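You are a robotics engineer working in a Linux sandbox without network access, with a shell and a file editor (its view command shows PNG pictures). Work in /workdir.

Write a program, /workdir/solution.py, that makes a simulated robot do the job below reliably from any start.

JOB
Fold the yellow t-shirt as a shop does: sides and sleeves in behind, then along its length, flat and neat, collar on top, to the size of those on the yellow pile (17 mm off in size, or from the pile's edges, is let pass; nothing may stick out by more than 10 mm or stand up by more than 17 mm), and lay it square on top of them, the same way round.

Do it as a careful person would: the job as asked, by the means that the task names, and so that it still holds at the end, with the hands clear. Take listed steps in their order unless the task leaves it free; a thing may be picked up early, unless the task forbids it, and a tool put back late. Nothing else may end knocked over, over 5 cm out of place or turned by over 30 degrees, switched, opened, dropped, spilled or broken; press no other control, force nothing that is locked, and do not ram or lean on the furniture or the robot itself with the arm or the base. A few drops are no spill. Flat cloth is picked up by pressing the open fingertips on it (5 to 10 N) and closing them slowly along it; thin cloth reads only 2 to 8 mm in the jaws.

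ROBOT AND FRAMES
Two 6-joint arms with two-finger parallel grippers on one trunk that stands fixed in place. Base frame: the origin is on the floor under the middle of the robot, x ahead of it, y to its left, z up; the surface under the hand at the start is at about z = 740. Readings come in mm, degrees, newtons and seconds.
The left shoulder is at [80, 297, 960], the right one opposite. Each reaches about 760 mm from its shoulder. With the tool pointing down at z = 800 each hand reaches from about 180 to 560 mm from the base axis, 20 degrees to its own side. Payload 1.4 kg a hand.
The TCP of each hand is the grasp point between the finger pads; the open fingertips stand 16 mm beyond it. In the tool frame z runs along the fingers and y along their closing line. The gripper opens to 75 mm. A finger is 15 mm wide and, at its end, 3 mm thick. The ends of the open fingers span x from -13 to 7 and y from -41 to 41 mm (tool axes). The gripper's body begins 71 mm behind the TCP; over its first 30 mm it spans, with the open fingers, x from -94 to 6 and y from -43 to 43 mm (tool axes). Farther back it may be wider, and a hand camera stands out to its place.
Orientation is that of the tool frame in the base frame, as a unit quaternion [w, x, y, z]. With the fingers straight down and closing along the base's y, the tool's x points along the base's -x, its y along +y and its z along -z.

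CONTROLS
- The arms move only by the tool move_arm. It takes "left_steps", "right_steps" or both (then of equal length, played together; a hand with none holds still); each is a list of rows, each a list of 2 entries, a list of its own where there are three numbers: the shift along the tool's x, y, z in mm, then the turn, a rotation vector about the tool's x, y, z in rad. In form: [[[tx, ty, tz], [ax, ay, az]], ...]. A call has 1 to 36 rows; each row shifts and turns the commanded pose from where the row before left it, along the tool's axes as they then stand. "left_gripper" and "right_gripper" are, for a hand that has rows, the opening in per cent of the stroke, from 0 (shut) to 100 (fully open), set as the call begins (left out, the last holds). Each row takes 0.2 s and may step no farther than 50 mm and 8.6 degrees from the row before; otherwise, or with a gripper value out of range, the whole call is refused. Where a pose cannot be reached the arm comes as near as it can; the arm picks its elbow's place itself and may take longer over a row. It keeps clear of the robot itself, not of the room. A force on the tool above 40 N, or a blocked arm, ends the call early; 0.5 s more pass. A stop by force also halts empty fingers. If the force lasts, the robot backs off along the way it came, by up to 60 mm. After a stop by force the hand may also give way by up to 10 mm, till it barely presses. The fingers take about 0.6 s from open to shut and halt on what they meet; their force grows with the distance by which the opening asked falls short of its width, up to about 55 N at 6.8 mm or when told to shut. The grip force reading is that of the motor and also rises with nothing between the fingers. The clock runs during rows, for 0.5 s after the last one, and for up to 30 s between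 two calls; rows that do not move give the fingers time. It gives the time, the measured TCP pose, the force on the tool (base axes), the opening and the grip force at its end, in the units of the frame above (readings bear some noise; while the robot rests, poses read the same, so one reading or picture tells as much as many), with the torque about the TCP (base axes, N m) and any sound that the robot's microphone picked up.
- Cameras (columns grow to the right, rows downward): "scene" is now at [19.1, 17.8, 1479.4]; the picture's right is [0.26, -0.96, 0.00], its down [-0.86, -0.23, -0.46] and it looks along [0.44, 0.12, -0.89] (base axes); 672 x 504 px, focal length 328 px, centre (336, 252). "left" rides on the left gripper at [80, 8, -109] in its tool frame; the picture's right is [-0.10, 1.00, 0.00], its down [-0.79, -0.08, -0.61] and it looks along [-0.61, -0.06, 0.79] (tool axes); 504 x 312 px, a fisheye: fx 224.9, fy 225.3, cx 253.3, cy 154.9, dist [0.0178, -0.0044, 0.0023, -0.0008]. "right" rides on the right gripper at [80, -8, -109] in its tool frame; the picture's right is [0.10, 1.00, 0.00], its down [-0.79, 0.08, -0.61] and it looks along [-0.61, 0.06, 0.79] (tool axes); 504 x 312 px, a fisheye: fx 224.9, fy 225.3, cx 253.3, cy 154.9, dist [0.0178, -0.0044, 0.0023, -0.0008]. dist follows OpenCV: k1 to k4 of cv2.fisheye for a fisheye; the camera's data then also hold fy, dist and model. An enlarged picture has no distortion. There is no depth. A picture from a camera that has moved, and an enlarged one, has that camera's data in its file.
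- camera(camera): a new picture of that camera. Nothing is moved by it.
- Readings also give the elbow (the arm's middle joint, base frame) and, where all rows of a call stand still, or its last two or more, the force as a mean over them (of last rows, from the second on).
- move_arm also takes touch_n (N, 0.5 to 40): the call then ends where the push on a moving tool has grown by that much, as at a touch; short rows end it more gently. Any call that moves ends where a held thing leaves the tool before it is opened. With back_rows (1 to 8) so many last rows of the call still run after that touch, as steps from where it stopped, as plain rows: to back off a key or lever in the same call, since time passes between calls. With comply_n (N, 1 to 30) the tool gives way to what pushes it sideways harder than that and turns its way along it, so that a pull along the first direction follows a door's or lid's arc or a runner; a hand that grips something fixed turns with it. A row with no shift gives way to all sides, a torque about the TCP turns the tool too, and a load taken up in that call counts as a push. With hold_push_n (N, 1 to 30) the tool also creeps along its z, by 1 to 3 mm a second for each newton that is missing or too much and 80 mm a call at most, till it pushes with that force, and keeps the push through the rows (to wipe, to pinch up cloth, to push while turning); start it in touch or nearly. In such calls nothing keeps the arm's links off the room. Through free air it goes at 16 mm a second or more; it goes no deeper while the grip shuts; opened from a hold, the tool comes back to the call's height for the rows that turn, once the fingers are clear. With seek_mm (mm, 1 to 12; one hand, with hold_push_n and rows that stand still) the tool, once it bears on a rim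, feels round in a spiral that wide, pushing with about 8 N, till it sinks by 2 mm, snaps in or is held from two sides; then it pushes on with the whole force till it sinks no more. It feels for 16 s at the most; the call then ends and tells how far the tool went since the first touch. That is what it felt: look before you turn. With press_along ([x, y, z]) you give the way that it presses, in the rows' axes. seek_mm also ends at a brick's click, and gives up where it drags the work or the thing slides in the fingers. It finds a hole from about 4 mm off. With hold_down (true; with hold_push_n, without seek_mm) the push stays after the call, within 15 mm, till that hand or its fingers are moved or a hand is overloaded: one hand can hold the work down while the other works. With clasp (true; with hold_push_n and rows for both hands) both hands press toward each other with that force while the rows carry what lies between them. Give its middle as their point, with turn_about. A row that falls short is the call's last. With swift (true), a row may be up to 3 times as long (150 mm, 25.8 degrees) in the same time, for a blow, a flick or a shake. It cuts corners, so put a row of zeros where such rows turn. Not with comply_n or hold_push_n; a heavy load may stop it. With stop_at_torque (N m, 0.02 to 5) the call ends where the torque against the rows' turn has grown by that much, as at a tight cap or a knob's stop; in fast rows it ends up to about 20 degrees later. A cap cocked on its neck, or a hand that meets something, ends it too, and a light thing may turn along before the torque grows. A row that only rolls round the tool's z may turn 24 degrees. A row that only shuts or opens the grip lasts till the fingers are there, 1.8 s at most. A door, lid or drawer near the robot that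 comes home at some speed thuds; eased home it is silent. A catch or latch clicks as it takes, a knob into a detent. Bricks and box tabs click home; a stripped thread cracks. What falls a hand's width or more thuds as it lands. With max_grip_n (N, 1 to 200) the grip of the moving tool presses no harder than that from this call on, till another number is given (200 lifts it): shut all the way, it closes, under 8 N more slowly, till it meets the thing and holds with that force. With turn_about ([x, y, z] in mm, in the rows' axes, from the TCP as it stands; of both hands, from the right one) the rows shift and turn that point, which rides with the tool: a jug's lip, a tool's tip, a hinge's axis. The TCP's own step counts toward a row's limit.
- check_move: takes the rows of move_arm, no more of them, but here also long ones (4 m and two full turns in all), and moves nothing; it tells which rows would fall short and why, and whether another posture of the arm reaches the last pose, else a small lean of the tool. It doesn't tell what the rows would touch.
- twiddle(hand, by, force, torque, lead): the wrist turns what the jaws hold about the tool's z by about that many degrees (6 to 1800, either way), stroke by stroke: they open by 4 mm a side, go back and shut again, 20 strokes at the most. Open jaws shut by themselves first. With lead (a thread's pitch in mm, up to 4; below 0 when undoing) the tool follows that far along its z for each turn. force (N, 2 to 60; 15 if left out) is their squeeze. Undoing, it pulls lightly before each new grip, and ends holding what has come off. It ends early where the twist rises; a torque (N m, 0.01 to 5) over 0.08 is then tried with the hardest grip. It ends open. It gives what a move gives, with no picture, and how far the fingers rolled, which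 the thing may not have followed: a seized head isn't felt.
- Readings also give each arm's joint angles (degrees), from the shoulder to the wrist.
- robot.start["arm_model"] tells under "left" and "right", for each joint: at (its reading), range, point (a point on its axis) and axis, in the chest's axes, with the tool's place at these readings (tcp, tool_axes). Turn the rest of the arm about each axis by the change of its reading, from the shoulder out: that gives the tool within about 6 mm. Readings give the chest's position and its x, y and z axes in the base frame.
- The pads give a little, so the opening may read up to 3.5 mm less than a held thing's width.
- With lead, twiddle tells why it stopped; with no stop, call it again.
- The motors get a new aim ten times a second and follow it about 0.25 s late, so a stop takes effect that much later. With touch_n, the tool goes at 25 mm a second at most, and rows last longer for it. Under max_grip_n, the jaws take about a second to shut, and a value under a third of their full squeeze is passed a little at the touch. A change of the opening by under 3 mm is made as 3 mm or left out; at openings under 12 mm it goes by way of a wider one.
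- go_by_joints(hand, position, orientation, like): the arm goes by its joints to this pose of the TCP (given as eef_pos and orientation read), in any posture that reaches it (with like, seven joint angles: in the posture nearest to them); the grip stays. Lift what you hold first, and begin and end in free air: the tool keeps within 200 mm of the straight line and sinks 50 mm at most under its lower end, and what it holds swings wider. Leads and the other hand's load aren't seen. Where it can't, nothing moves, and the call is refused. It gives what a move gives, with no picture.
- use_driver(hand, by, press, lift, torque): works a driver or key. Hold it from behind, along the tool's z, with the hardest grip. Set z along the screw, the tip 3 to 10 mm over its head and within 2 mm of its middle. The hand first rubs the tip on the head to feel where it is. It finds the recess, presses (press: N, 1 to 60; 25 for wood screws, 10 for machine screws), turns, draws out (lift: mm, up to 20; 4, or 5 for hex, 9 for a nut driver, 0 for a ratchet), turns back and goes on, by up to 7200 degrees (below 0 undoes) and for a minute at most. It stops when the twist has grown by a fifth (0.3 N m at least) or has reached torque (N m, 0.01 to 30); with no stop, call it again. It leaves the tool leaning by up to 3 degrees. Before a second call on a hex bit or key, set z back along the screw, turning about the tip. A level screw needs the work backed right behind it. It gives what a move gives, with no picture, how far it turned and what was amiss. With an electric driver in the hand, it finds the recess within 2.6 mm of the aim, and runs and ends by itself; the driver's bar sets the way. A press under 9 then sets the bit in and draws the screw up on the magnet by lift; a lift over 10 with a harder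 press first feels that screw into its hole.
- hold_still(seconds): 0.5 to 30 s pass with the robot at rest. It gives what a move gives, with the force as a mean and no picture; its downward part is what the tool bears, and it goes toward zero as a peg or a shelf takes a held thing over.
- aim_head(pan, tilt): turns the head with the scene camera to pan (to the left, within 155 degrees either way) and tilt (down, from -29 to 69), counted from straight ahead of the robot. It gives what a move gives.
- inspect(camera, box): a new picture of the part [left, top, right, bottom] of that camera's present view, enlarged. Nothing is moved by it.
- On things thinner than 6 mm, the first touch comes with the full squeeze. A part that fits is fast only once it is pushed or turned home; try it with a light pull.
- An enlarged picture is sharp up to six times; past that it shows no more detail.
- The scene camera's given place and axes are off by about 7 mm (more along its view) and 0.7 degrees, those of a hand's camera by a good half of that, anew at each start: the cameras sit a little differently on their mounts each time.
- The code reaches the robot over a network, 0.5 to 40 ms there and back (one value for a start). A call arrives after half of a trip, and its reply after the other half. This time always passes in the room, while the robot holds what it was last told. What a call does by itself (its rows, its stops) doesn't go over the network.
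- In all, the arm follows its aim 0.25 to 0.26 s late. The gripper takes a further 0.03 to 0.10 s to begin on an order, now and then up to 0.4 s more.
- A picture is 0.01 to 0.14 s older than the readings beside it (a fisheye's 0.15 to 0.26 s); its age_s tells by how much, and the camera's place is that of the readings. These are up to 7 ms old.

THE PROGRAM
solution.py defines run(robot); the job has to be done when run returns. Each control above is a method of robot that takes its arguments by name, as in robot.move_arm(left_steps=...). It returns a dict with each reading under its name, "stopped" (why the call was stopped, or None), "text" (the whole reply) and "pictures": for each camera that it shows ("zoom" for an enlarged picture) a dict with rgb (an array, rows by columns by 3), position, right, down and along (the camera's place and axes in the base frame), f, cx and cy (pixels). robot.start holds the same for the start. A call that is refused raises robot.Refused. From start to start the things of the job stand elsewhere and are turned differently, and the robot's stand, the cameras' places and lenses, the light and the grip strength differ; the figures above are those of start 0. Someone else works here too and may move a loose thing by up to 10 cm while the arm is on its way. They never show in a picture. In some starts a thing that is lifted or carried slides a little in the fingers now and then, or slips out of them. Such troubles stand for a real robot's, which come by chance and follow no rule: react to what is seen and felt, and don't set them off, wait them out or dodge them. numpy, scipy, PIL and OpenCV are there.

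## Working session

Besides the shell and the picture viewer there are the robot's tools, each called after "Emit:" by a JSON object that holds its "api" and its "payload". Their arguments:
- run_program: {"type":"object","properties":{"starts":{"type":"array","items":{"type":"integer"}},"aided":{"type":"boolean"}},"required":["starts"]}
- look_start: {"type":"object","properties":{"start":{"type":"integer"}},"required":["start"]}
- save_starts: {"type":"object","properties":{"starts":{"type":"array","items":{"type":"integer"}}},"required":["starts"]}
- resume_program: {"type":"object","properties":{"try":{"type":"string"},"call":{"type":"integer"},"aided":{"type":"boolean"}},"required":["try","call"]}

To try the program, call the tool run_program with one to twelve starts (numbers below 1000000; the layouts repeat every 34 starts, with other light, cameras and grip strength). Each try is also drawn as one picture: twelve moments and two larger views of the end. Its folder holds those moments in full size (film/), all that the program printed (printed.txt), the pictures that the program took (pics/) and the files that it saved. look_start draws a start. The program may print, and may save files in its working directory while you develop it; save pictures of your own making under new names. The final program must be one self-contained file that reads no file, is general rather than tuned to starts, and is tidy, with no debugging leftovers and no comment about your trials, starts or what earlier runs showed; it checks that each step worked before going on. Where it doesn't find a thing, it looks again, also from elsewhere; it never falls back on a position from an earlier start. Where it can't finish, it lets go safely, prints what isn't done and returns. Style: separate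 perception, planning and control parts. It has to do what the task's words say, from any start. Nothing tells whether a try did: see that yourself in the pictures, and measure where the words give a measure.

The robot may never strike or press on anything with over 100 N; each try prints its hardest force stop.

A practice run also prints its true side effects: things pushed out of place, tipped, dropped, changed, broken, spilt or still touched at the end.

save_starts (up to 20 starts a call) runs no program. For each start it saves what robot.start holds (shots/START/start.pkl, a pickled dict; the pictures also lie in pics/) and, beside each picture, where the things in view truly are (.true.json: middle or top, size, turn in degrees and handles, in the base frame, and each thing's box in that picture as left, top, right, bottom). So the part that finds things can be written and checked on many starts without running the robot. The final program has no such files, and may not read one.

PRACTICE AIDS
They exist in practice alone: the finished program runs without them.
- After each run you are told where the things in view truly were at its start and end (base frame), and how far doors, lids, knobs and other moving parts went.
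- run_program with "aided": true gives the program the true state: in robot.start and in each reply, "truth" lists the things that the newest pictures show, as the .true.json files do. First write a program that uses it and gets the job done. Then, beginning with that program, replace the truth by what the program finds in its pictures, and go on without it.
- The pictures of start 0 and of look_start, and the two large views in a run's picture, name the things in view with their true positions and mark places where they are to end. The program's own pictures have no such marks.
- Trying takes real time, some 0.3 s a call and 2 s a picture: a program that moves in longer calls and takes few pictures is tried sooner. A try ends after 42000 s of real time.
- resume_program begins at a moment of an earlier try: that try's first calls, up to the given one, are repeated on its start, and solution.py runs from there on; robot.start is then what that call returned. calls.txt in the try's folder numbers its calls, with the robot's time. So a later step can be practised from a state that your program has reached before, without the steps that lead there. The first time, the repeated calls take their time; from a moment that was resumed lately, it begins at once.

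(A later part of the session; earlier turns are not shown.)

```bash
cd /workdir/dev; cat mk.sh; cat head.py; cat ctl.py; cat kin.py; cat dbg.py
```

```text
#!/bin/sh
cd /workdir/dev; cat head.py per.py kin.py ctl.py dbg.py "$@" > ../solution.py; python3 -m py_compile ../solution.py
import copy
from dataclasses import astuple, dataclass, replace

import cv2
import numpy as np
from scipy import ndimage
from scipy.optimize import least_squares
from scipy.spatial import cKDTree
from scipy.spatial.transform import Rotation as Rot

# ---------------------------------------------------------------- control

FRICTION = np.radians([0.33, 1.0, 1.15, 1.85, 1.2, 1.5])     # how far each joint trails its command
STIFFNESS = np.array([80, 80, 80, 10, 10, 10.0])              # N m for each radian that a joint is held back
FINGER_POINT = np.array([5.5, 2.5, 16.0])                     # the finger's point as the hand camera sees it, jaws shut
ROW_MM, ROW_RAD = 48.0, np.radians(8.3)
CALL_ROWS = 13
STROKE = 75.0


class Arm:
    """One arm: what it was told, what it reads, and what the pictures say about its true place."""

    def __init__(self, start, hand):
        self.hand, self.chain = hand, Chain(start, hand)
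        # joint offsets (6), base shift (2), camera shift (3) and turn (3) on its mount
        self.errors = np.zeros(14)
        self.doubt = np.diag(np.r_[np.radians([0.9, 1.5, 1.5, 2.2, 1.6, 2.3]), 6, 6, 4, 4, 5, [0.006] * 3] ** 2)
        self.seen_at = None
        self.read(start)
        self.command, self.lead, self.goal = self.pose, np.zeros(6), self.chain.goal(self.q, 0.0)

    def read(self, reply):
        self.joints = np.radians(np.array(reply[self.hand + "_joint angles"])[Chain.JOINTS])
        self.pose = np.array(reply[self.hand + "_eef_pos"]), quaternion_matrix(reply[self.hand + "_orientation"])
        self.force = np.array(reply[self.hand + "_contact_force"])
        self.opening = reply[self.hand + "_opening"]

    @property
    def q(self):
        """The joints as they truly stand."""
        return self.joints + self.errors[:6]

    @property
    def tip(self):
        return self.chain.tip(self.q)

    def friction(self, q):
        """The friction grows at the shoulder with the reach."""
        reach = np.linalg.norm((self.chain.tip(q) - self.chain.points[0])[:2])
        return FRICTION * np.r_[1, 1 + 0.0027 * max(reach - 200, 0), 1 + 0.0004 * max(reach - 200, 0), 1, 1, 1]

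    def bend(self, q, force):
        """How far the command must lie beyond this posture for the fingertips to push with the force."""
        tcp, tool, points, axes = self.chain.forward(q)
        return cross(axes, tcp + tool @ TIP - points) @ force / 1000 / STIFFNESS

    def commands(self, postures, force):
        """Poses to command so that the joints, for all their friction, pass through these true postures."""
        now, lead, poses, told = self.q, self.lead, [], []
        for q in postures:
            way, band = q - now, self.friction(q)
            moves = np.abs(way) > np.radians(0.13)
            keeps = (lead * way > 0) & (np.abs(lead) > 0.6 * band) & (np.abs(lead) < 1.6 * band) & (len(postures) <= 4)
            lead = np.where(moves & ~keeps, np.sign(way) * band, lead)
            now = np.where(moves, q, now)
            told.append(now - self.errors[:6] + lead + self.bend(now, force))
            poses.append(self.chain.forward(told[-1])[:2])
        return poses, told

    def halted(self):
        """A stop has made the measured pose the commanded one."""
        self.command, self.lead = self.pose, np.zeros(6)
        self.goal = replace(self.chain.goal(self.q, self.goal.heading), slack=self.goal.slack)

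    def _camera_at(self, camera, errors):
        """The hand camera's true pose if the arm had these errors."""
        read_tcp, read_tool, _, _ = self.chain.forward(self.joints)
        tcp, tool, _, _ = self.chain.forward(self.joints + errors[:6], np.r_[errors[6:8], 0])
        true = copy.copy(camera)
        true.position = tcp + tool @ (read_tool.T @ (camera.position - read_tcp) + errors[8:11])
        true.axes = tool @ Rot.from_rotvec(errors[11:]).as_matrix() @ read_tool.T @ camera.axes
        return true

    def true_camera(self, camera):
        return self._camera_at(camera, self.errors)

    def _slopes(self, measure):
        steps = np.diag(np.sqrt(np.diag(self.doubt)) * 0.01)
        here = measure(self.errors)
        return here, np.array([(measure(self.errors + s) - here) / s.sum() for s in steps]).T

    def _accept(self, errors, doubt):
        self.errors, self.doubt = errors, (doubt + doubt.T) / 2
        self.chain.shift, self.chain.offsets = np.r_[errors[6:8], 0], errors[:6]

    def learn_fingers(self, camera):
        """Where the camera sits on its mount, from where it sees the empty fingers' points."""
        for side in (-1, 1):
            point = (FINGER_POINT + (0, self.opening / 2, 0)) * (1, side, 1)

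            def pixel(errors):
                tcp, tool, _, _ = self.chain.forward(self.joints + errors[:6], np.r_[errors[6:8], 0])
                return self._camera_at(camera, errors).project(tcp + tool @ point)

            expected, slopes = self._slopes(pixel)
            seen = fingertip_pixel(camera, expected)
            spread = slopes @ self.doubt @ slopes.T + 1.5 ** 2 * np.eye(2)
            if seen is not None and (seen - expected) @ np.linalg.solve(spread, seen - expected) < 14:
                gain = self.doubt @ slopes.T @ np.linalg.inv(spread)
                self._accept(self.errors + gain @ (seen - expected), self.doubt - gain @ slopes @ self.doubt)

    def learn_touch(self, z, error=1.5):
        """The fingertips rest on something at height z."""
        def height(errors):
            return self.chain.tip(self.joints + errors[:6])[2:]

        expected, slopes = self._slopes(height)
        spread = slopes @ self.doubt @ slopes.T + error ** 2
        gain = self.doubt @ slopes.T / spread
        note(f"  {self.hand} touch: off {expected[0] - z:.1f} sd {np.sqrt(spread[0, 0]):.1f}")
        self._accept(self.errors + gain @ (z - expected), self.doubt - gain @ slopes @ self.doubt)

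    def learn_place(self, camera, grid, field, z=CLOTH_Z):
        """Where the arm truly is, from cloth edges that the scene camera has mapped. False if they don't match."""
        if self.seen_at is not None:
            moved = min(np.abs(self.joints - self.seen_at).max() / 0.4, 1.0)
            self.doubt[:6, :6] += np.eye(6) * np.radians(0.08 + 0.25 * moved) ** 2
        self.seen_at = self.joints
        pivot, true = self.tip, self.true_camera(camera)

        def move(errors):
            other = self._camera_at(camera, errors)
            turn = other.axes @ true.axes.T
            return np.r_[other.position - pivot - turn @ (true.position - pivot), Rot.from_matrix(turn).as_rotvec()]

        _, slopes = self._slopes(move)
        prior = slopes @ self.doubt @ slopes.T
        change, posterior, share, count = register(true, grid, field, prior, pivot, z)
        surprise = change @ np.linalg.solve(prior, change)
        note(f"  {self.hand} sees: change {change[:3].round(1)} {np.degrees(change[3:]).round(1)} share {share:.2f} n {count} surprise {surprise:.0f}")
        if share < 0.45 or count < 80 or surprise > 70:
            return False
        gain = self.doubt @ slopes.T @ np.linalg.inv(prior)
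        self._accept(self.errors + gain @ change, self.doubt - gain @ (prior - posterior) @ gain.T)
        return True


class Motion:
    """Moves both arms together along planned postures."""

    def __init__(self, robot):
        self.robot = robot
        self.arms = {hand: Arm(robot.start, hand) for hand in HANDS}
        self.chains = {hand: arm.chain for hand, arm in self.arms.items()}
        self.stopped, self.fell_short = None, False

    def _read(self, reply):
        for arm in self.arms.values():
            arm.read(reply)
        self.reply = reply

    def _call(self, rows, opening=None, **options):
        for hand in rows:
            options[hand + "_steps"] = rows[hand]
            if opening is not None:
                options[hand + "_gripper"] = 100 * opening / STROKE
        self._read(self.robot.move_arm(**options))
        self.stopped = self.reply["stopped"]
        if self.stopped:
            note(f"  STOP {self.stopped}")
            for arm in self.arms.values():
                arm.halted()

    def _find_command(self, hands):
        """After a row fell short the commanded pose is unknown; a stop at the slightest push makes it the measured one."""
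        for way in (1, -1, 1):
            self._call({hand: [[(self.arms[hand].pose[1].T @ UP * way * 6).tolist(), [0, 0, 0]]] * 3 for hand in hands},
                       touch_n=0.5)
            if self.stopped:
                return
        for hand in hands:
            self.arms[hand].halted()

    def follow(self, postures, opening=None, rest=0, forces=None):
        """Play lists of true postures, one a row; opening is in mm. Gives the reason if it ended early."""
        count = max(len(way) for way in postures.values()) + rest
        forces = forces or {hand: np.zeros(3) for hand in postures}
        plans = {hand: self.arms[hand].commands(list(way) + [way[-1]] * (count - len(way)), forces[hand])
                 for hand, way in postures.items()}
        rows, last = [], {hand: self.arms[hand].command for hand in plans}
        for i in range(count):
            steps = {hand: (poses[i][0] - last[hand][0], Rot.from_matrix(last[hand][1].T @ poses[i][1]).as_rotvec())
                     for hand, (poses, _) in plans.items()}
            parts = int(max(max(np.linalg.norm(s) / ROW_MM, np.linalg.norm(t) / ROW_RAD) for s, t in steps.values())) + 1
            for _ in range(parts):
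                row = {}
                for hand, (shift, turn) in steps.items():
                    place, tool = last[hand]
                    last[hand] = place + shift / parts, tool @ Rot.from_rotvec(turn / parts).as_matrix()
                    row[hand] = [(tool.T @ shift / parts).tolist(), (turn / parts).tolist()], last[hand], plans[hand][1][i]
                rows.append(row)
        calls = -(-len(rows) // CALL_ROWS)
        for i in range(calls):
            chunk = rows[i * len(rows) // calls:(i + 1) * len(rows) // calls]
            self._call({hand: [row[hand][0] for row in chunk] for hand in plans}, opening)
            reason = self.stopped or next((text for key, text in self.reply.items() if "hand out of reach" in key), None)
            self.fell_short = bool(reason and not self.stopped)
            if reason:
                if self.fell_short:
                    note(f"  SHORT {[k[:5] for k in self.reply if 'out of reach' in k]} {reason}")
                    self._find_command(plans)
                return reason
            for hand in plans:
                arm = self.arms[hand]
                _, arm.command, told = chunk[-1][hand]
                band = 1.6 * arm.friction(arm.q)
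                arm.lead = np.clip(told - arm.joints - arm.bend(arm.q, forces[hand]), -band, band)
        return None

    def postures(self):
        return {hand: arm.q for hand, arm in self.arms.items()}

    def glide(self, route, step=25.0, opening=None, rest=0, forces=None):
        """Move the fingertips through a list of {hand: goal}, in straight lines of `step` mm a row."""
        rows, starts = [], {hand: self.arms[hand].goal for hand in route[0]}
        for ends in route:
            length = max(max(np.linalg.norm(ends[h].tip - starts[h].tip) / step,
                             np.abs(np.subtract(astuple(ends[h])[1:4], astuple(starts[h])[1:4])).max() / 6) for h in ends)
            count = max(1, int(np.ceil(length - 0.05)))
            rows += [{h: starts[h].toward(ends[h], i / count) for h in ends} for i in range(1, count + 1)]
            starts = ends
        for caution in range(3):
            postures, now, worst = {hand: [] for hand in starts}, self.postures(), (0,)
            for chain in self.chains.values():
                chain.caution = caution
            for row in rows:
                now, miss, gap = solve_both(self.chains, row, now, steady=True)
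                for hand in row:
                    postures[hand].append(now[hand])
                if miss > worst[0]: worst = (miss, gap, " ".join(f"{h[0]} {row[h].tip.round()} q {np.degrees(now[h]).round()}" for h in row))
            if worst[0] > 15: note("  hard goal miss %.0f gap %.0f %s" % worst)
            for hand, goal in starts.items():
                self.arms[hand].goal = goal
            reason = self.follow(postures, opening, rest, forces)
            if not (reason and self.fell_short):
                break
            rows = rows[np.argmin([sum(np.linalg.norm(g.tip - self.arms[h].tip) for h, g in row.items()) for row in rows]):]
        for chain in self.chains.values():
            chain.caution = 0
        return reason

    def clearance(self, postures):
        """The least gap between the two arms in these postures."""
        return ball_gaps(*(arm.chain.balls(postures.get(hand, arm.q)) for hand, arm in self.arms.items())).min()

    def travel(self, goals, opening=None, rest=0):
        """Swing to the goals together, or one arm after the other where that keeps them farther apart."""
        ends, _, _ = solve_both(self.chains, goals, {h: q for h, q in self.postures().items() if h not in goals})

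        def gap(order):
            at, least = {}, 40.0
            for hands in order:
                for share in np.linspace(0.1, 1, 10):
                    at.update({h: self.arms[h].q + share * (ends[h] - self.arms[h].q) for h in hands})
                    least = min(least, self.clearance(at))
            return least - 5 * len(order)

        order = max([[tuple(goals)]] + ([[("left",), ("right",)], [("right",), ("left",)]] if len(goals) > 1 else []), key=gap)
        if gap(order) < 25: note(f"  travel {order} gap {gap(order):.0f}")
        for hands in order:
            reason = self.swing({hand: ends[hand] for hand in hands}, opening, rest * (hands is order[-1]))
            if reason:
                return reason
            for hand in hands:
                self.arms[hand].goal = goals[hand]
        return None

    def swing(self, ends, opening=None, rest=0, clear=850.0):
        """Go by the joints to these postures, with the empty fingertips kept high on the way."""
        count = 2
        for hand, end in ends.items():
            arm = self.arms[hand]
            poses = [arm.chain.forward(q)[:2] for q in np.linspace(arm.q, end, 9)]
            count = max(count, *(8 * max(np.linalg.norm(b[0] - a[0]) / 40, Rot.from_matrix(a[1].T @ b[1]).magnitude() / 0.125)
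                                 for a, b in zip(poses, poses[1:])))
        count, postures = int(np.ceil(count)), {}
        for hand, end in ends.items():
            arm, way = self.arms[hand], []
            heights = arm.tip[2], arm.chain.tip(end)[2]
            for i, q in enumerate(np.linspace(arm.q, end, count + 1)[1:-1], 1):
                goal = arm.chain.goal(q, 0.0)
                height = min(clear, heights[0] + 25 * i, heights[1] + 25 * (count - i))
                way.append(arm.chain.solve(goal.but(UP * max(height - goal.tip[2], 0), slack=0.3), q)[0])
            postures[hand] = way + [end]
        return self.follow(postures, opening, rest)

    def bear(self, loads):
        """Press straight down with so many newtons, from where the fingertips rest."""
        for hand, load in loads.items():
            arm = self.arms[hand]
            band = arm.friction(arm.q)
            arm.lead = np.clip(arm.bend(arm.q, -UP * load), -band / 2, band / 2)
        return self.follow({hand: [self.arms[hand].q] for hand in loads}, forces={hand: -UP * load for hand, load in loads.items()})

    def grip(self, hands, opening, **options):
        """Set the jaws and leave the arms as they are."""
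        self._call({hand: [[[0, 0, 0], [0, 0, 0]]] for hand in hands}, opening, **options)
        return self.stopped

# ---------------------------------------------------------------- kinematics

HANDS = ("left", "right")
OTHER = {"left": "right", "right": "left"}
UP = np.array([0.0, 0.0, 1.0])
TIP = np.array([-2.0, 0.0, 16.0])          # middle of the fingers' ends, tool axes
TIP_HALF_WIDTH = 8.0
PLATE = np.array([[-120.0, -415.0, 820.0], [163.0, 415.0, 882.0]])      # the slab that carries the arms
JOINT_LIMITS = np.radians([[-130, 130], [-60, 105], [34, 152], [-81, 81], [12, 168], [-112, 112]])
# Balls (link, x, y, z, radius) that hold an arm: upper arm, forearm, wrist and hand, each in its own axes.
ARM_BALLS = np.array([[0, 0, 0, 0, 50], [0, 65, 0, 2, 44], [0, 132, 0, 0, 50], [0, 201, 0, 0, 48], [0, 280, 0, 2, 60],
                      [1, 61, 0, 26, 46], [1, 31, 0, 58, 85], [1, 115, 0, 10, 40], [1, 162, 0, 0, 30],
                      [1, 211, 0, 18, 42], [1, 250, 0, -22, 39], [2, 14, 0, -2, 49], [2, 96, 0, 24, 35],
                      [3, 85, 0, -118, 18], [3, 40, 0, -115, 10], [3, -85, 53, -64, 15], [3, -85, -53, -64, 15],
                      [3, -46, 0, -159, 32], [3, -44, 0, -100, 35], [3, -15, 45, -48, 15], [3, -15, -45, -48, 15],
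                      [3, -3, 30, 0, 10], [3, -3, -30, 0, 10]])
ARM_GAP = 38.0
PLATE_GAP = 18.0
JOINT_STEP = 0.25
# Balls (x, y, z, radius; tool axes) round the camera, the gripper's body and the wrist.
HAND_BALLS = np.array([[80, 0, -109, 27], [40, 0, -115, 12], [-88, 37, -80, 10], [-88, -37, -80, 10],
                       [0, 37, -80, 10], [0, -37, -80, 10], [-44, 0, -140, 45], [-44, 0, -205, 52]], float)


def turn_matrix(axis, angle):
    return cv2.Rodrigues(np.asarray(axis, float) * angle)[0]


def quaternion_matrix(q):
    return Rot.from_quat([q[1], q[2], q[3], q[0]]).as_matrix()


def cross(a, b):
    return a[..., [1, 2, 0]] * b[..., [2, 0, 1]] - a[..., [2, 0, 1]] * b[..., [1, 2, 0]]


def ball_gaps(a, b):
    return np.linalg.norm(a[:, None] - b[None], axis=2) - ARM_BALLS[:, 4, None] - ARM_BALLS[:, 4]


@dataclass
class Goal:
    """Where the fingertips are to be, and how the hand should stand (degrees).

    The jaws close across the heading. Lean points the fingers along the heading, tilt points them to its left.
    Slack 0 holds tilt and heading fast, slack 1 lets them yield to the reach; the lean always yields.
    """
    tip: np.ndarray
    heading: float
    lean: float = 0.0
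    tilt: float = 0.0
    slack: float = 0.0
    floor: float = TABLE_Z

    def toward(self, other, share):
        return Goal(*(a + (b - a) * share for a, b in zip(astuple(self), astuple(other))))

    def but(self, shift=(0, 0, 0), **changes):
        return replace(self, tip=self.tip + np.asarray(shift, float), **changes)


class Chain:
    """One arm's joints and links."""

    JOINTS = [0, 1, 3, 4, 5, 6]

    def __init__(self, start, hand):
        model = start["arm_model"][hand]
        chest_axes, chest = np.array(start["chest axes"]), np.array(start["chest position"])
        self.zero = np.radians(np.array(model["at"])[self.JOINTS])
        self.points = np.array(model["point"])[self.JOINTS] @ chest_axes + chest
        axes = np.array(model["axis"])[self.JOINTS] @ chest_axes
        self.axes = axes / np.linalg.norm(axes, axis=1, keepdims=True)
        self.tcp = np.array(start[hand + "_eef_pos"], float)
        self.tool = quaternion_matrix(start[hand + "_orientation"])
        self.shift, self.offsets = np.zeros(3), np.zeros(6)
        self.side = 1 if hand == "left" else -1
        self.caution = 0            # raised to keep farther from the joints' ends and from the other arm

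    def forward(self, q, shift=0.0):
        """TCP, tool axes, and a point on and the axis of each joint."""
        turn, place, points, axes = np.eye(3), np.zeros(3) + shift, [], []
        for axis, point, angle in zip(self.axes, self.points, q - self.zero):
            points.append(turn @ point + place)
            axes.append(turn @ axis)
            turn = turn @ turn_matrix(axis, angle)
            place = points[-1] - turn @ point
        return turn @ self.tcp + place, turn @ self.tool, np.array(points), np.array(axes)

    def tip(self, q):
        tcp, tool, _, _ = self.forward(q, self.shift)
        return tcp + tool @ TIP - UP * TIP_HALF_WIDTH * abs(tool[2, 0])

    def goal(self, q, near_heading):
        """The goal that this posture fulfils."""
        tool = self.forward(q)[1]
        heading = np.degrees(np.arctan2(-tool[0, 1], tool[1, 1]))
        heading = near_heading + (heading - near_heading + 180) % 360 - 180
        return Goal(self.tip(q), heading, np.degrees(np.arctan2(-tool[2, 0], -tool[2, 2])),
                    np.degrees(np.arcsin(tool[2, 1])))

    def balls(self, q):
        """Centres of the ARM_BALLS, as the robot itself reckons them."""
        tcp, tool, points, axes = self.forward(q - self.offsets)
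        along = np.diff(points[1:5], axis=0)
        along /= np.linalg.norm(along, axis=1, keepdims=True)
        frames = np.r_[np.stack([along, np.tile(axes[1], (3, 1)), cross(along, axes[1])], -1), [tool]]
        link = ARM_BALLS[:, 0]
        return np.r_[points[1:4], [tcp]][link] + np.einsum("kij,kj->ki", frames[link], ARM_BALLS[:, 1:4])

    def _errors(self, q, goal, other, before):
        """Weighted misses of the goal, of the joint limits and of the clearances, and their slopes."""
        tcp, tool, points, axes = self.forward(q, self.shift)
        ahead, left = np.r_[direction(goal.heading), 0], np.r_[direction(goal.heading + 90), 0]
        end = tcp + tool @ TIP
        misses = [(end - UP * TIP_HALF_WIDTH * abs(tool[2, 0]) - goal.tip) / 0.3]
        slopes = [cross(axes, end - points).T / 0.3]
        tilt, lean = np.radians(goal.tilt), np.radians(goal.lean)
        upright = UP * np.cos(tilt) - left * np.sin(tilt)
        beside = ahead * np.cos(lean) + upright * np.sin(lean)
        for axis, normal, give in ((tool[:, 1], upright, 0.7 + 14 * goal.slack), (tool[:, 1], ahead, 3 + 12 * goal.slack),
                                   (tool[:, 2], beside, 15)):
            misses.append([axis @ normal / np.radians(give)])
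            slopes.append([cross(axes, axis) @ normal / np.radians(give)])
        beyond = q - self.offsets - np.clip(q - self.offsets, *(JOINT_LIMITS + self.caution * np.radians([3, -3])).T)
        if before is not None:
            beyond += q - np.clip(q, before - JOINT_STEP, before + JOINT_STEP)
        misses.append(beyond / 0.005)
        slopes.append(np.diag(beyond != 0) / 0.005)
        centres = tcp + HAND_BALLS[:, :3] @ tool.T
        for centre, room in zip(centres, centres[:, 2] - goal.floor - HAND_BALLS[:, 3] - 10):
            if room < 0:
                misses.append([room])
                slopes.append([cross(axes, centre - points) @ UP])
        own = self.balls(q) if other is not None or end[0] < 360 else None
        if own is not None:
            off_plate = own - np.clip(own, *PLATE)
            off_plate[~off_plate.any(1)] = (1e-3, 0, 0)
            rooms = np.linalg.norm(off_plate, axis=1) - ARM_BALLS[:, 4] - PLATE_GAP - 8 * self.caution
            for i in np.nonzero((rooms < 0) & (ARM_BALLS[:, 0] == 3))[0]:
                misses.append([rooms[i]])
                slopes.append([cross(axes, own[i] - points) @ off_plate[i] / np.linalg.norm(off_plate[i])])
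        if other is not None:
            gaps = ball_gaps(own, other) - 12 * self.caution
            for i in np.nonzero(gaps.min(1) < ARM_GAP)[0]:
                way = own[i] - other[gaps[i].argmin()]
                moving = np.arange(6) < (2, 3, 4, 6)[ARM_BALLS[i, 0]]
                misses.append([(gaps[i].min() - ARM_GAP) / 2])
                slopes.append([cross(axes, own[i] - points) @ way / np.linalg.norm(way) * moving / 2])
        return np.concatenate(misses), np.vstack(slopes)

    def guess(self, goal):
        """A rough posture for the goal."""
        base = self.points[0]
        toward = bearing(goal.tip - base)
        roll = (goal.heading - toward + 180) % 360 - 180
        return np.radians([toward * np.sign(self.axes[0, 2]), 35, 95, 40, 90, np.clip(roll, -105, 105) * self.side])

    def solve(self, goal, q=None, other=None, before=None):
        """The posture that best meets the goal, and its miss (under 10 is good).

        It keeps clear of the other arm's balls, and within one row's step of the posture before.
        """
        q = self.guess(goal) if q is None else q
        misses, slopes = self._errors(q, goal, other, before)
        damping = 2.0
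        for _ in range(60):
            step = -np.linalg.solve(slopes.T @ slopes + damping * np.eye(6), slopes.T @ misses)
            step *= min(1.0, 0.15 / (np.abs(step).max() + 1e-12))
            q = q + step
            misses, slopes = self._errors(q, goal, other, before)
            if np.abs(step).max() < 3e-4:
                break
            damping *= 1.18
        return q, float(misses @ misses)


def solve_both(chains, goals, postures, steady=False):
    """Postures for the hands that have goals, clear of each other; the worst miss; and the gap between the arms."""
    before, postures, misses = postures if steady else {}, dict(postures), {}
    for hand, goal in goals.items():
        postures[hand], misses[hand] = chains[hand].solve(goal, postures.get(hand), None, before.get(hand))
    for _ in range(4):
        balls = {hand: chains[hand].balls(postures[hand]) for hand in HANDS}
        gap = ball_gaps(*balls.values()).min()
        if gap - 12 * chains["left"].caution > ARM_GAP - 4:
            break
        for hand, goal in goals.items():
            free = postures[hand]
            best, misses[hand] = chains[hand].solve(goal, free, balls[OTHER[hand]], before.get(hand))
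            postures[hand] = best if len(goals) == 1 or _ > 0 or hand != next(iter(goals)) else (best + free) / 2
            balls[hand] = chains[hand].balls(postures[hand])
    return postures, max(misses.values()), float(ball_gaps(*balls.values()).min())

import os, time, pickle, json
_T0 = time.time()
START = int(os.getcwd().split("start")[-1].split("_")[0]) if "start" in os.path.basename(os.getcwd()) else 0
VAR = START // 34
np.set_printoptions(precision=1, suppress=True, linewidth=170)
def note(text):
    with open("log.txt", "a") as f: f.write(text + "\n")
def state(m, tag, hands=("left", "right")):
    s = f"[{tag}] t={m.reply['t']:.1f} real={time.time()-_T0:.0f} gap={m.clearance({}):.0f}"
    for h in hands:
        a = m.arms[h]; g = a.chain.goal(a.q, a.goal.heading)
        s += f"\n    {h[0]} tip={a.tip.round(1)} e={(a.tip-a.goal.tip).round(1)} h/l/t={g.heading:.0f}/{g.lean:.0f}/{g.tilt:.0f} F={a.force} o={a.opening}"
    note(s)
def keep(name, view, frame, polys=(), z=745, u=(-60, 500), v=(-280, 280)):
    U, V = np.meshgrid(np.arange(u[1], u[0], -1.0), np.arange(v[1], v[0], -1.0), indexing="ij")
    px = view.cameras[-1].project(np.dstack([frame.at(U, V), np.full(U.shape, z)])).astype(np.float32)
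    im = cv2.remap(view.cameras[-1].rgb, px[..., 0], px[..., 1], cv2.INTER_LINEAR)
    for poly in polys:
        l = frame.local(poly)
        for a, b in zip(l, np.roll(l, -1, 0)):
            for p in np.linspace(a, b, max(2, int(np.linalg.norm(a - b) / 6))): cv2.circle(im, (int(round(v[1] - p[1])), int(round(u[1] - p[0]))), 1, (0, 0, 255), -1)
    cv2.imwrite(f"top_{name}.png", im[..., ::-1])
def rect(frame, u0, u1, half=94.5): return frame.at(np.array([u0, u0, u1, u1], float), np.array([half, -half, -half, half]))
```

```bash
cd /workdir/dev; cat per.py per2.py per3.py
```

```text
# ---------------------------------------------------------------- perception

TABLE_Z = 740.0
CLOTH_Z = 742.0


class Camera:
    """A picture with its lens and its pose in the base frame."""

    def __init__(self, picture):
        self.rgb = picture["rgb"]
        self.position = np.array(picture["position"], float)
        axes = np.array([picture["right"], picture["down"], picture["along"]], float).T
        self.axes = Rot.from_matrix(axes).as_matrix()
        self.focal = np.array([picture["f"], picture.get("fy", picture["f"])], float)
        self.centre = np.array([picture["cx"], picture["cy"]], float) - 0.5
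        self.dist = np.array(picture["dist"]) if picture.get("model") == "fisheye" else None

    def moved(self, change, pivot=None):
        """The camera shifted by change[:3] (mm) and turned by change[3:] (rad) about the pivot."""
        other = copy.copy(self)
        turn = Rot.from_rotvec(change[3:]).as_matrix()
        pivot = self.position if pivot is None else pivot
        other.position = pivot + turn @ (self.position - pivot) + change[:3]
        other.axes = turn @ self.axes
        return other

    def _bend(self, angle):
        return 1 + sum(k * angle ** (2 * i + 2) for i, k in enumerate(self.dist))

    def project(self, points):
        local = (np.asarray(points, float) - self.position) @ self.axes
        if self.dist is None:
            return self.centre + self.focal * local[..., :2] / local[..., 2:]
        radius = np.linalg.norm(local[..., :2], axis=-1, keepdims=True) + 1e-9
        angle = np.arctan2(radius, local[..., 2:])
        return self.centre + self.focal * local[..., :2] / radius * angle * self._bend(angle)

    def local_rays(self, pixels):
        flat = (np.asarray(pixels, float) - self.centre) / self.focal
        if self.dist is None:
            rays = np.concatenate([flat, np.ones_like(flat[..., :1])], -1)
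            return rays / np.linalg.norm(rays, axis=-1, keepdims=True)
        radius = np.linalg.norm(flat, axis=-1, keepdims=True) + 1e-9
        angle = radius
        for _ in range(5):
            angle = radius / self._bend(angle)
        return np.concatenate([flat / radius * np.sin(angle), np.cos(angle)], -1)

    def hit(self, local_rays, z):
        """Where rays meet the level plane at height z."""
        rays = local_rays @ self.axes.T
        return self.position[:2] + rays[..., :2] * (z - self.position[2]) / np.minimum(rays[..., 2:], -0.02)


def yellowness(rgb):
    """Green against blue with the tone curve undone, so that sun and shade read alike."""
    level = cv2.GaussianBlur(rgb.astype(np.float32), (0, 0), 0.8)
    light = np.log((level + 6) / (268 - level))
    return light[..., 1] - light[..., 2]


class Grid:
    """A view from above: rows run against x, columns against y."""

    def __init__(self, x_range=(60, 960), y_range=(-760, 700), cell=1.5):
        self.x1, self.y1, self.cell = x_range[1], y_range[1], cell
        self.xy = np.stack(np.meshgrid(np.arange(x_range[1], x_range[0], -cell),
                                       np.arange(y_range[1], y_range[0], -cell), indexing="ij"), -1)

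    def index(self, xy):
        """(column, row) of base-frame points."""
        xy = np.asarray(xy, float)
        return np.stack([self.y1 - xy[..., 1], self.x1 - xy[..., 0]], -1) / self.cell

    def point(self, index):
        index = np.asarray(index, float) * self.cell
        return np.stack([self.x1 - index[..., 1], self.y1 - index[..., 0]], -1)

    def render(self, camera, image, z):
        pixels = camera.project(np.dstack([self.xy, np.full(self.xy.shape[:2], z)])).astype(np.float32)
        return cv2.remap(image, pixels[..., 0], pixels[..., 1], cv2.INTER_LINEAR)

    def fill(self, polygon):
        mask = np.zeros(self.xy.shape[:2], np.uint8)
        cv2.fillPoly(mask, [np.round(self.index(polygon) * 16).astype(np.int32)], 1, shift=4)
        return mask

    def sample(self, image, xy):
        at = self.index(xy)
        return ndimage.map_coordinates(image, [at[..., 1], at[..., 0]], order=1, mode="nearest")

    def distance(self, mask):
        """Signed distance (mm) to the edge of the mask, below zero inside."""
        mask = mask.astype(np.uint8)
        outside = cv2.distanceTransform(1 - mask, cv2.DIST_L2, cv2.DIST_MASK_PRECISE)
        inside = cv2.distanceTransform(mask, cv2.DIST_L2, cv2.DIST_MASK_PRECISE)
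        return cv2.GaussianBlur((outside - inside + mask - 0.5) * self.cell, (0, 0), 1.0)


def direction(degrees):
    return np.array([np.cos(np.radians(degrees)), np.sin(np.radians(degrees))])


def bearing(way):
    return float(np.degrees(np.arctan2(way[1], way[0])))


class Frame:
    """A place on the table: u runs from hem to collar, v to the left of that."""

    def __init__(self, origin, angle):
        self.origin, self.angle = np.array(origin, float), float(angle)
        self.u, self.v = direction(angle), direction(angle + 90)

    def at(self, u, v):
        return self.origin + np.multiply.outer(u, self.u) + np.multiply.outer(v, self.v)

    def local(self, xy):
        return (np.asarray(xy) - self.origin) @ np.array([self.u, self.v]).T


# Half the outline of the flat shirt, (u, v) in mm from the middle of the hem.
HALF_OUTLINE = np.array([(0, 164.5), (259, 165), (261, 169), (251, 195), (252, 204), (330, 256), (339, 255),
                         (363, 216), (388, 170), (406, 127), (430, 65), (442, 53), (433, 42), (428, 22), (427, 0)])
OUTLINE = np.vstack([HALF_OUTLINE, HALF_OUTLINE[-2::-1] * (1, -1)])


def cloth_level(yellow, where):
    """The yellowness half way between the table's and the cloth's."""
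    values = yellow[where]
    level = 0.8
    for _ in range(3):
        if (values > level).sum() < 50 or (values < level).sum() < 50:
            break
        level = (np.median(values[values > level]) + np.median(values[values < level])) / 2
    return float(np.clip(level, 0.55, 1.15))


def edge_rays(camera):
    """Rays (camera axes) to the places where cloth meets table, leaving out the dark robot."""
    yellow = yellowness(camera.rgb)
    bright = cv2.GaussianBlur(camera.rgb.max(2).astype(np.float32), (0, 0), 0.8)
    level = cloth_level(yellow, bright > 70)
    cloth = yellow > level
    if not (cloth & (bright > 70)).any():
        return np.zeros((0, 3))
    dark = bright < 0.5 * np.percentile(bright[cloth & (bright > 70)], 25)
    usable = ~ndimage.binary_dilation(dark, iterations=4)
    pixels = []
    for axis, (a, b) in enumerate(((np.s_[:, :-1], np.s_[:, 1:]), (np.s_[:-1], np.s_[1:]))):
        rows, columns = np.nonzero((cloth[a] != cloth[b]) & usable[a])
        found = np.c_[columns, rows].astype(float)
        first, second = yellow[a][rows, columns], yellow[b][rows, columns]
        found[:, axis] += (level - first) / (second - first)
        pixels.append(found)
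    return camera.local_rays(np.vstack(pixels))


def register(camera, grid, field, prior, pivot=None, z=CLOTH_Z):
    """Move the camera till the cloth edges that it sees lie on those of the distance field.

    Returns the move, its covariance, and the share and number of edge points that then agree.
    """
    rays = edge_rays(camera)
    rays = rays[(rays @ camera.axes.T)[:, 2] < -0.15]
    rays = rays[np.abs(grid.sample(field, camera.hit(rays, z))) < 80]
    rays = rays[::max(1, len(rays) // 500)]
    change = np.zeros(6)
    if len(rays) < 30:
        return change, prior, 0.0, 0
    steps = np.diag([0.3] * 3 + [0.001] * 3)
    belief = np.linalg.inv(prior)
    for width in (40, 30, 20, 14, 10, 7, 5, 4, 3, 2.5, 2, 2, 2):
        gap = grid.sample(field, camera.moved(change, pivot).hit(rays, z))
        slope = np.array([(grid.sample(field, camera.moved(change + s, pivot).hit(rays, z)) - gap) / s.sum()
                          for s in steps]).T
        noise = np.maximum(np.linalg.norm(slope[:, 3:], axis=1) / camera.focal[0], 1.0)
        weight = 1 / (1 + (gap / noise / width) ** 2) ** 2 / noise ** 2 / (4 * width ** 2)
        normal = slope.T @ (weight[:, None] * slope) + belief
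        change -= np.linalg.solve(normal, slope.T @ (weight * gap) + belief @ change)
    agree = np.abs(gap) < 2.5 * noise
    return change, np.linalg.inv(normal), float(agree.mean()), int(agree.sum())


def fingertip_pixel(camera, expected):
    """The point of the dark finger near the expected pixel, or None where it doesn't stand out."""
    column, row = np.round(expected).astype(int)
    left, top = column - 24, row - 24
    window = cv2.GaussianBlur(camera.rgb.max(2).astype(np.float32), (0, 0), 0.7)[top:top + 60, left:left + 49]
    finger, ground = np.percentile(window[-15:], 10), np.percentile(window[:8], 10)
    if ground < 1.7 * finger + 10:
        return None
    labels, count = ndimage.label(window < (finger + ground) / 2)
    if not labels[-1].any():
        return None
    rows, columns = np.nonzero(labels == np.bincount(labels[-1])[1:].argmax() + 1)
    point = rows <= rows.min() + 2
    if rows.min() < 3 or point.sum() > 24:
        return None
    return np.array([columns[point].mean() + left, rows.min() + top])


class View:
    """What the scene camera shows of the table, seen from above."""

    def __init__(self, cameras, z=CLOTH_Z):
        self.grid, self.cameras = Grid(), cameras
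        self.cloth = self.mask(z)

    def image(self, make, z):
        """One top view from all pictures; later, closer ones lie over earlier ones."""
        merged = None
        for camera in self.cameras:
            layer = self.grid.render(camera, make(camera.rgb), z)
            seen = self.grid.render(camera, np.ones(camera.rgb.shape[:2], np.float32), z) > 0.999
            if merged is None:
                merged = layer
            merged[seen] = layer[seen]
        return merged

    def mask(self, z):
        """Yellow cloth, as if all of it lay at height z."""
        yellow = self.image(yellowness, z)
        colour = cv2.GaussianBlur(self.image(lambda rgb: rgb.astype(np.float32), z), (0, 0), 2)
        lit = colour.max(2) > 45
        mask = (yellow > cloth_level(yellow, lit)) & lit & (colour[..., 1] > 0.56 * colour[..., 0])
        return ndimage.binary_fill_holes(ndimage.binary_opening(mask, iterations=2))

    def blob(self, near, z=None):
        """The patch of cloth that covers most of the given polygon, or None."""
        labels, _ = ndimage.label(self.cloth if z is None else self.mask(z))
        counts = np.bincount(labels[self.grid.fill(near) > 0], minlength=2)[1:]
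        return labels == counts.argmax() + 1 if counts.max() > 500 else None

    def contour(self, mask):
        contours, _ = cv2.findContours(mask.astype(np.uint8), cv2.RETR_EXTERNAL, cv2.CHAIN_APPROX_NONE)
        return self.grid.point(max(contours, key=len)[:, 0])


def find_flat_shirt(view):
    """The frame of the spread-out shirt and the share of its outline that is seen, by template search."""
    grid, step = view.grid, 4
    coarse = cv2.resize(view.cloth.astype(np.float32), None, fx=1 / step, fy=1 / step, interpolation=cv2.INTER_AREA)
    size = 60
    coarse = cv2.copyMakeBorder(coarse, size, size, size, size, cv2.BORDER_CONSTANT) - 0.5
    best = (-np.inf,)
    for angle in range(-180, 180, 4):
        shape = Frame((0, 0), angle).at(OUTLINE[:, 0] - 220, OUTLINE[:, 1])
        body = np.zeros((2 * size + 1, 2 * size + 1), np.uint8)
        cv2.fillPoly(body, [np.round(size - shape[:, ::-1] / (grid.cell * step)).astype(np.int32)], 1)
        rim = cv2.dilate(body, np.ones((7, 7), np.uint8)) - body
        _, score, _, place = cv2.minMaxLoc(cv2.matchTemplate(coarse, body - rim.astype(np.float32), cv2.TM_CCORR))
        best = max(best, (score, angle, place))
    _, angle, place = best
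    middle = grid.point((np.array(place) + 0.5) * step)
    return fit_outline(view, Frame(middle - 220 * direction(angle), angle), OUTLINE)


def fit_outline(view, frame, outline, mask=None):
    """Shift and turn the frame till the outline lies on the cloth's edge; also gives the share that does."""
    field = view.grid.distance(view.cloth if mask is None else mask)
    points = along_outline(outline, 5)

    def gaps(x):
        return view.grid.sample(field, Frame(x[:2], x[2]).at(*points.T))

    x = np.r_[frame.origin, frame.angle]
    for width in (12, 4):
        x = least_squares(gaps, x, loss="cauchy", f_scale=width, x_scale=[1, 1, 0.2], diff_step=None).x
    return Frame(x[:2], x[2]), float((np.abs(gaps(x)) < 8).mean())


def patch(view, mask, frame, u_range=(-60, 520), v_range=(-300, 300)):
    """The mask resampled in the frame's own axes, a millimetre a cell, with the u and v of its rows and columns."""
    u, v = np.arange(*u_range, dtype=float), np.arange(*v_range, dtype=float)
    return view.grid.sample(mask.astype(np.float32), frame.at(*np.meshgrid(u, v, indexing="ij"))) > 0.5, u, v


def side_edge(view, mask, frame, side, u_range):
    """u and v along the cloth's left (side 1) or right (side -1) edge."""
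    cells, u, v = patch(view, mask, frame, u_range)
    rows = cells.any(1)
    return u[rows], side * np.where(cells[rows], side * v, -np.inf).max(1)


def end_edge(view, mask, frame, end, v_range):
    """v and u along the cloth's collar-side (end 1) or hem-side (end -1) edge."""
    cells, u, v = patch(view, mask, frame, v_range=v_range)
    columns = cells.any(0)
    return v[columns], end * np.where(cells[:, columns].T, end * u, -np.inf).max(1)


def line_fit(x, y):
    """Slope and offset of a line through the points, little swayed by bumps."""
    fit = np.polyfit(x, y, 1)
    for _ in range(5):
        fit = np.polyfit(x, y, 1, w=1 / np.hypot(1, (y - np.polyval(fit, x)) / 3))
    return fit


def square_up(view, mask, frame, length):
    """The frame moved onto a folded piece: u along its side edges, the origin in the middle of its near end."""
    for _ in range(2):
        left, right = (line_fit(*side_edge(view, mask, frame, side, (20, length - 45))) for side in (1, -1))
        slope, offset = (left + right) / 2
        frame = Frame(frame.at(0, offset), frame.angle + np.degrees(np.arctan(slope)))
        frame = Frame(frame.at(np.median(end_edge(view, mask, frame, -1, (-70, 70))[1]), 0), frame.angle)
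    return frame


def along_outline(outline, spacing):
    return np.vstack([np.linspace(a, b, max(1, int(np.linalg.norm(b - a) / spacing)), endpoint=False)
                      for a, b in zip(outline, np.roll(outline, -1, 0))])


def outward_normals(ring, reach):
    tangent = np.roll(ring, -reach, 0) - np.roll(ring, reach, 0)
    area = (ring[:, 0] * np.roll(ring[:, 1], -1) - ring[:, 1] * np.roll(ring[:, 0], -1)).sum()
    return np.sign(area) * tangent[:, ::-1] * (1, -1) / (np.linalg.norm(tangent, axis=1, keepdims=True) + 1e-9)


class Shape:
    """An outline bent smoothly onto the cloth's edge: tells where each point of the pattern has got to."""

    KNOTS = np.array([(u, v) for u in (0, 110, 220, 330, 440) for v in (-260, -130, 0, 130, 260)], float)
    FREEDOM = np.r_[40, 25, 25, [9] * len(KNOTS)]

    def __init__(self, edge, frame, outline):
        self.start, self.weights = frame, np.zeros((len(self.FREEDOM), 2))
        points, edge = along_outline(outline, 5), frame.local(edge)
        edge_normals, basis = outward_normals(edge, 4)[::3], self._basis(points)
        edge = edge[::3]
        for width in (30, 30, 20, 20, 14, 10, 10, 7, 7, 5, 5, 4, 4):
            bent = points + basis @ self.weights
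            normals = outward_normals(bent, 1)
            ours, theirs = np.c_[bent, width * normals], np.c_[edge, width * edge_normals]
            i = np.r_[np.arange(len(bent)), cKDTree(ours).query(theirs)[1]]
            j = np.r_[cKDTree(theirs).query(ours)[1], np.arange(len(edge))]
            gaps = np.linalg.norm(edge[j] - bent[i], axis=1)
            trust = 1 / (1 + (gaps / width) ** 2) / width
            ways = np.vstack([normals[i], 0.15 * normals[i, ::-1] * (1, -1)]) * np.tile(trust, 2)[:, None]
            rows = (np.tile(basis[i], (2, 1))[:, :, None] * ways[:, None]).reshape(len(ways), -1)
            wanted = (np.tile(edge[j] - points[i], (2, 1)) * ways).sum(1)
            self.weights = np.linalg.solve(rows.T @ rows + 4 * np.eye(rows.shape[1]), rows.T @ wanted).reshape(-1, 2)
        self.share = float((gaps < 8).mean())
        self.strain = float(np.abs(self.weights[1:]).max())
        middle = self.at(np.array([0.0, 430.0]), np.zeros(2))
        self.frame = Frame(middle[0], frame.angle + bearing(np.diff(frame.local(middle), axis=0)[0]))

    def _basis(self, points):
        bumps = np.exp(-((points[..., None, :] - self.KNOTS) ** 2).sum(-1) / (2 * 110 ** 2))
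        return np.concatenate([np.ones_like(points[..., :1]), (points - (220, 0)) / 200, bumps], -1) * self.FREEDOM

    def at(self, u, v):
        points = np.stack([u, v], -1).astype(float)
        return self.start.at(*(points + self._basis(points) @ self.weights).T)

PILE_LENGTH, PILE_WIDTH, PILE_Z = 229.0, 189.0, 773.0
# Half the outline of a folded shirt, (u, v) in mm from the middle of its fold.
HALF_FOLDED = np.array([(0, 0), (1, 50), (9, 85), (25, 91), (200, 91), (204, 88), (213, 62), (221, 50), (214, 38), (210, 0)])
FOLDED = np.vstack([HALF_FOLDED, HALF_FOLDED[-2:0:-1] * (1, -1)])


def centred(middle, angle, length):
    return Frame(np.asarray(middle, float) - length / 2 * direction(angle), angle)


def match_outline(grid, evidence, outline, angles):
    """The frame in which the outline holds most of the evidence and has least of it around."""
    step, size, middle = 4, 60, outline[:, 0].max() / 2
    coarse = cv2.resize(evidence.astype(np.float32), None, fx=1 / step, fy=1 / step, interpolation=cv2.INTER_AREA)
    coarse = cv2.copyMakeBorder(coarse, size, size, size, size, cv2.BORDER_CONSTANT, value=-0.5)
    best = (-np.inf,)
    for angle in angles:
        shape = Frame((0, 0), angle).at(outline[:, 0] - middle, outline[:, 1])
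        body = np.zeros((2 * size + 1, 2 * size + 1), np.uint8)
        cv2.fillPoly(body, [np.round(size - shape[:, ::-1] / (grid.cell * step)).astype(np.int32)], 1)
        rim = cv2.dilate(body, np.ones((7, 7), np.uint8)) - body
        _, score, _, place = cv2.minMaxLoc(cv2.matchTemplate(coarse, body - rim.astype(np.float32), cv2.TM_CCORR))
        best = max(best, (score, angle, place))
    _, angle, place = best
    return centred(grid.point((np.array(place) + 0.5) * step), angle, 2 * middle)


def seen_at(camera, xy, z, plane):
    """Where points at height z appear in a top view that is drawn for the height of the plane."""
    foot, height = camera.position[:2], camera.position[2]
    return foot + (xy - foot) * (height - plane) / (height - z)


def find_pile(view, shirt):
    """The frame of the pile's top shirt and the share of its outline that is seen; the shirt's polygon is left out."""
    grid, camera, top = view.grid, view.cameras[-1], PILE_Z - 5
    mask = view.mask(top)
    unknown = cv2.dilate(grid.fill(seen_at(camera, shirt, CLOTH_Z, top)), np.ones((9, 9), np.uint8)) > 0
    unknown |= grid.fill(seen_at(camera, PLATE_TOP, PLATE[1, 2], top)) > 0
    frame = match_outline(grid, np.where(unknown, -0.1, mask - 0.5), FOLDED, range(-90, 90, 4))
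    field, points = grid.distance(mask & ~unknown), along_outline(FOLDED, 4)
    facing = ((camera.position[:2] - frame.at(*points.T)) * (outward_normals(points, 3) @ [frame.u, frame.v])).sum(1) > 0
    clear = grid.sample(grid.distance(unknown), frame.at(*points.T)) > 20

    def gaps(x):
        edge = Frame(x[:2], x[2]).at(*points.T)
        edge[facing] = seen_at(camera, edge[facing], TABLE_Z + 4, top)
        return (grid.sample(field, edge) * np.where(facing, 0.3, 1.0))[clear]

    x = np.r_[frame.origin, frame.angle]
    for width in (12, 3):
        x = least_squares(gaps, x, loss="cauchy", f_scale=width, x_scale=[1, 1, 0.4]).x
    return Frame(x[:2], x[2]), float((np.abs(gaps(x)) < 6).mean())


PLATE_TOP = np.array([(-120, -415), (163, -415), (163, 415), (-120, 415)], float)


def sample_picture(camera, image, frame, u, v, z):
    """The image as seen from above on the level plane at z: rows along u, columns along v."""
    xy = frame.at(*np.meshgrid(u, v, indexing="ij"))
    pixels = camera.project(np.dstack([xy, np.broadcast_to(z, xy.shape[:2])])).astype(np.float32)
    return cv2.remap(image, pixels[..., 0], pixels[..., 1], cv2.INTER_LINEAR)


def ink(rgb):
    """1 on the print, which is darker and less red than the cloth round it; 0 on cloth, table and robot."""
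    level = cv2.GaussianBlur(rgb.astype(np.float32), (0, 0), 1.0)
    light = np.log((level + 6) / (268 - level))
    red, yellow = light[..., 0] - light[..., 1], light[..., 1] - light[..., 2]
    cloth = (yellow > 0.8) & (level[..., 0] > 60)
    if not cloth.any():
        return np.zeros_like(red)
    pale = np.clip((np.median(red[cloth]) - red - 0.15) / 0.3, 0, 1)
    coloured = np.clip((yellow - 0.2 * np.median(yellow[cloth])) / 0.1, 0, 1)
    return pale * coloured * (light[..., 1] < np.percentile(light[..., 1][cloth], 80))


class Print:
    """The print on the folded shirt, by which the shirt is followed where its edges don't stand out."""

    U, V, CELL = (6, 170), (-57, 58), 1.5

    def __init__(self, camera, frame, z):
        self.template = self._patch(camera, ink(camera.rgb), frame, z, 0)

    def _patch(self, camera, image, frame, z, margin):
        u, v = (np.arange(a - margin, b + margin, self.CELL) for a, b in (self.U, self.V))
        return cv2.GaussianBlur(sample_picture(camera, image, frame, u, v, z), (0, 0), 1.2)

    def find(self, camera, guess, z, reach=45, turn=24):
        """The shirt's frame and how well the print matches there (1 at best)."""
        image, found = ink(camera.rgb), []
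        for angle in guess.angle + np.arange(-turn, turn + 1, 1.5):
            frame = centred(guess.at(100, 0), angle, 200)
            scores = cv2.matchTemplate(self._patch(camera, image, frame, z, reach), self.template, cv2.TM_CCOEFF_NORMED)
            _, score, _, (column, row) = cv2.minMaxLoc(np.nan_to_num(scores))
            found.append((score, angle, *frame.at(100 + row * self.CELL - reach, column * self.CELL - reach)))
        found = np.array(found)
        _, angle, x, y = np.average(found, 0, np.exp((found[:, 0] - found[:, 0].max()) / 0.015))
        return centred((x, y), angle, 200), float(found[:, 0].max())


def follow_edges(view, mask, model, guess, reach=45, turn=21):
    """The frame in which most of the model's outline (u, v and outward normal) lies on edges between cloth and table."""
    grid = view.grid
    bright = cv2.GaussianBlur(view.image(lambda rgb: rgb.max(2).astype(np.float32), CLOTH_Z), (0, 0), 1.0)
    dark = ndimage.binary_dilation(bright < 0.5 * np.percentile(bright[mask], 25), iterations=3) & ~mask
    field = grid.distance(mask)
    points, normals = model[:, :2], model[:, 2:]
    pivot = points.mean(0)

    def place(x):
        frame = Frame((0, 0), guess.angle + x[2])
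        return Frame(guess.at(*(pivot + x[:2])) - frame.at(*pivot), frame.angle)

    def gaps(x):
        frame = place(x)
        hidden = grid.sample(dark.astype(np.float32), frame.at(*(points + 5 * normals).T)) > 0.5
        return np.where(hidden, 4.0, grid.sample(field, frame.at(*points.T)))

    starts = [(du, dv, da) for du in (-0.6 * reach, 0, 0.6 * reach) for dv in (-0.6 * reach, 0, 0.6 * reach)
              for da in (-0.5 * turn, 0.5 * turn)]
    fits = [least_squares(gaps, x, loss="cauchy", f_scale=6, x_scale=[1, 1, 0.6], max_nfev=15) for x in
            sorted(starts, key=lambda x: np.minimum(np.abs(gaps(np.array(x))), 25).sum())[:3]]
    x = least_squares(gaps, min(fits, key=lambda fit: fit.cost).x, loss="cauchy", f_scale=2.5, x_scale=[1, 1, 0.6], max_nfev=15).x
    return place(x), float((np.abs(gaps(x)) < 3.5).mean())
```

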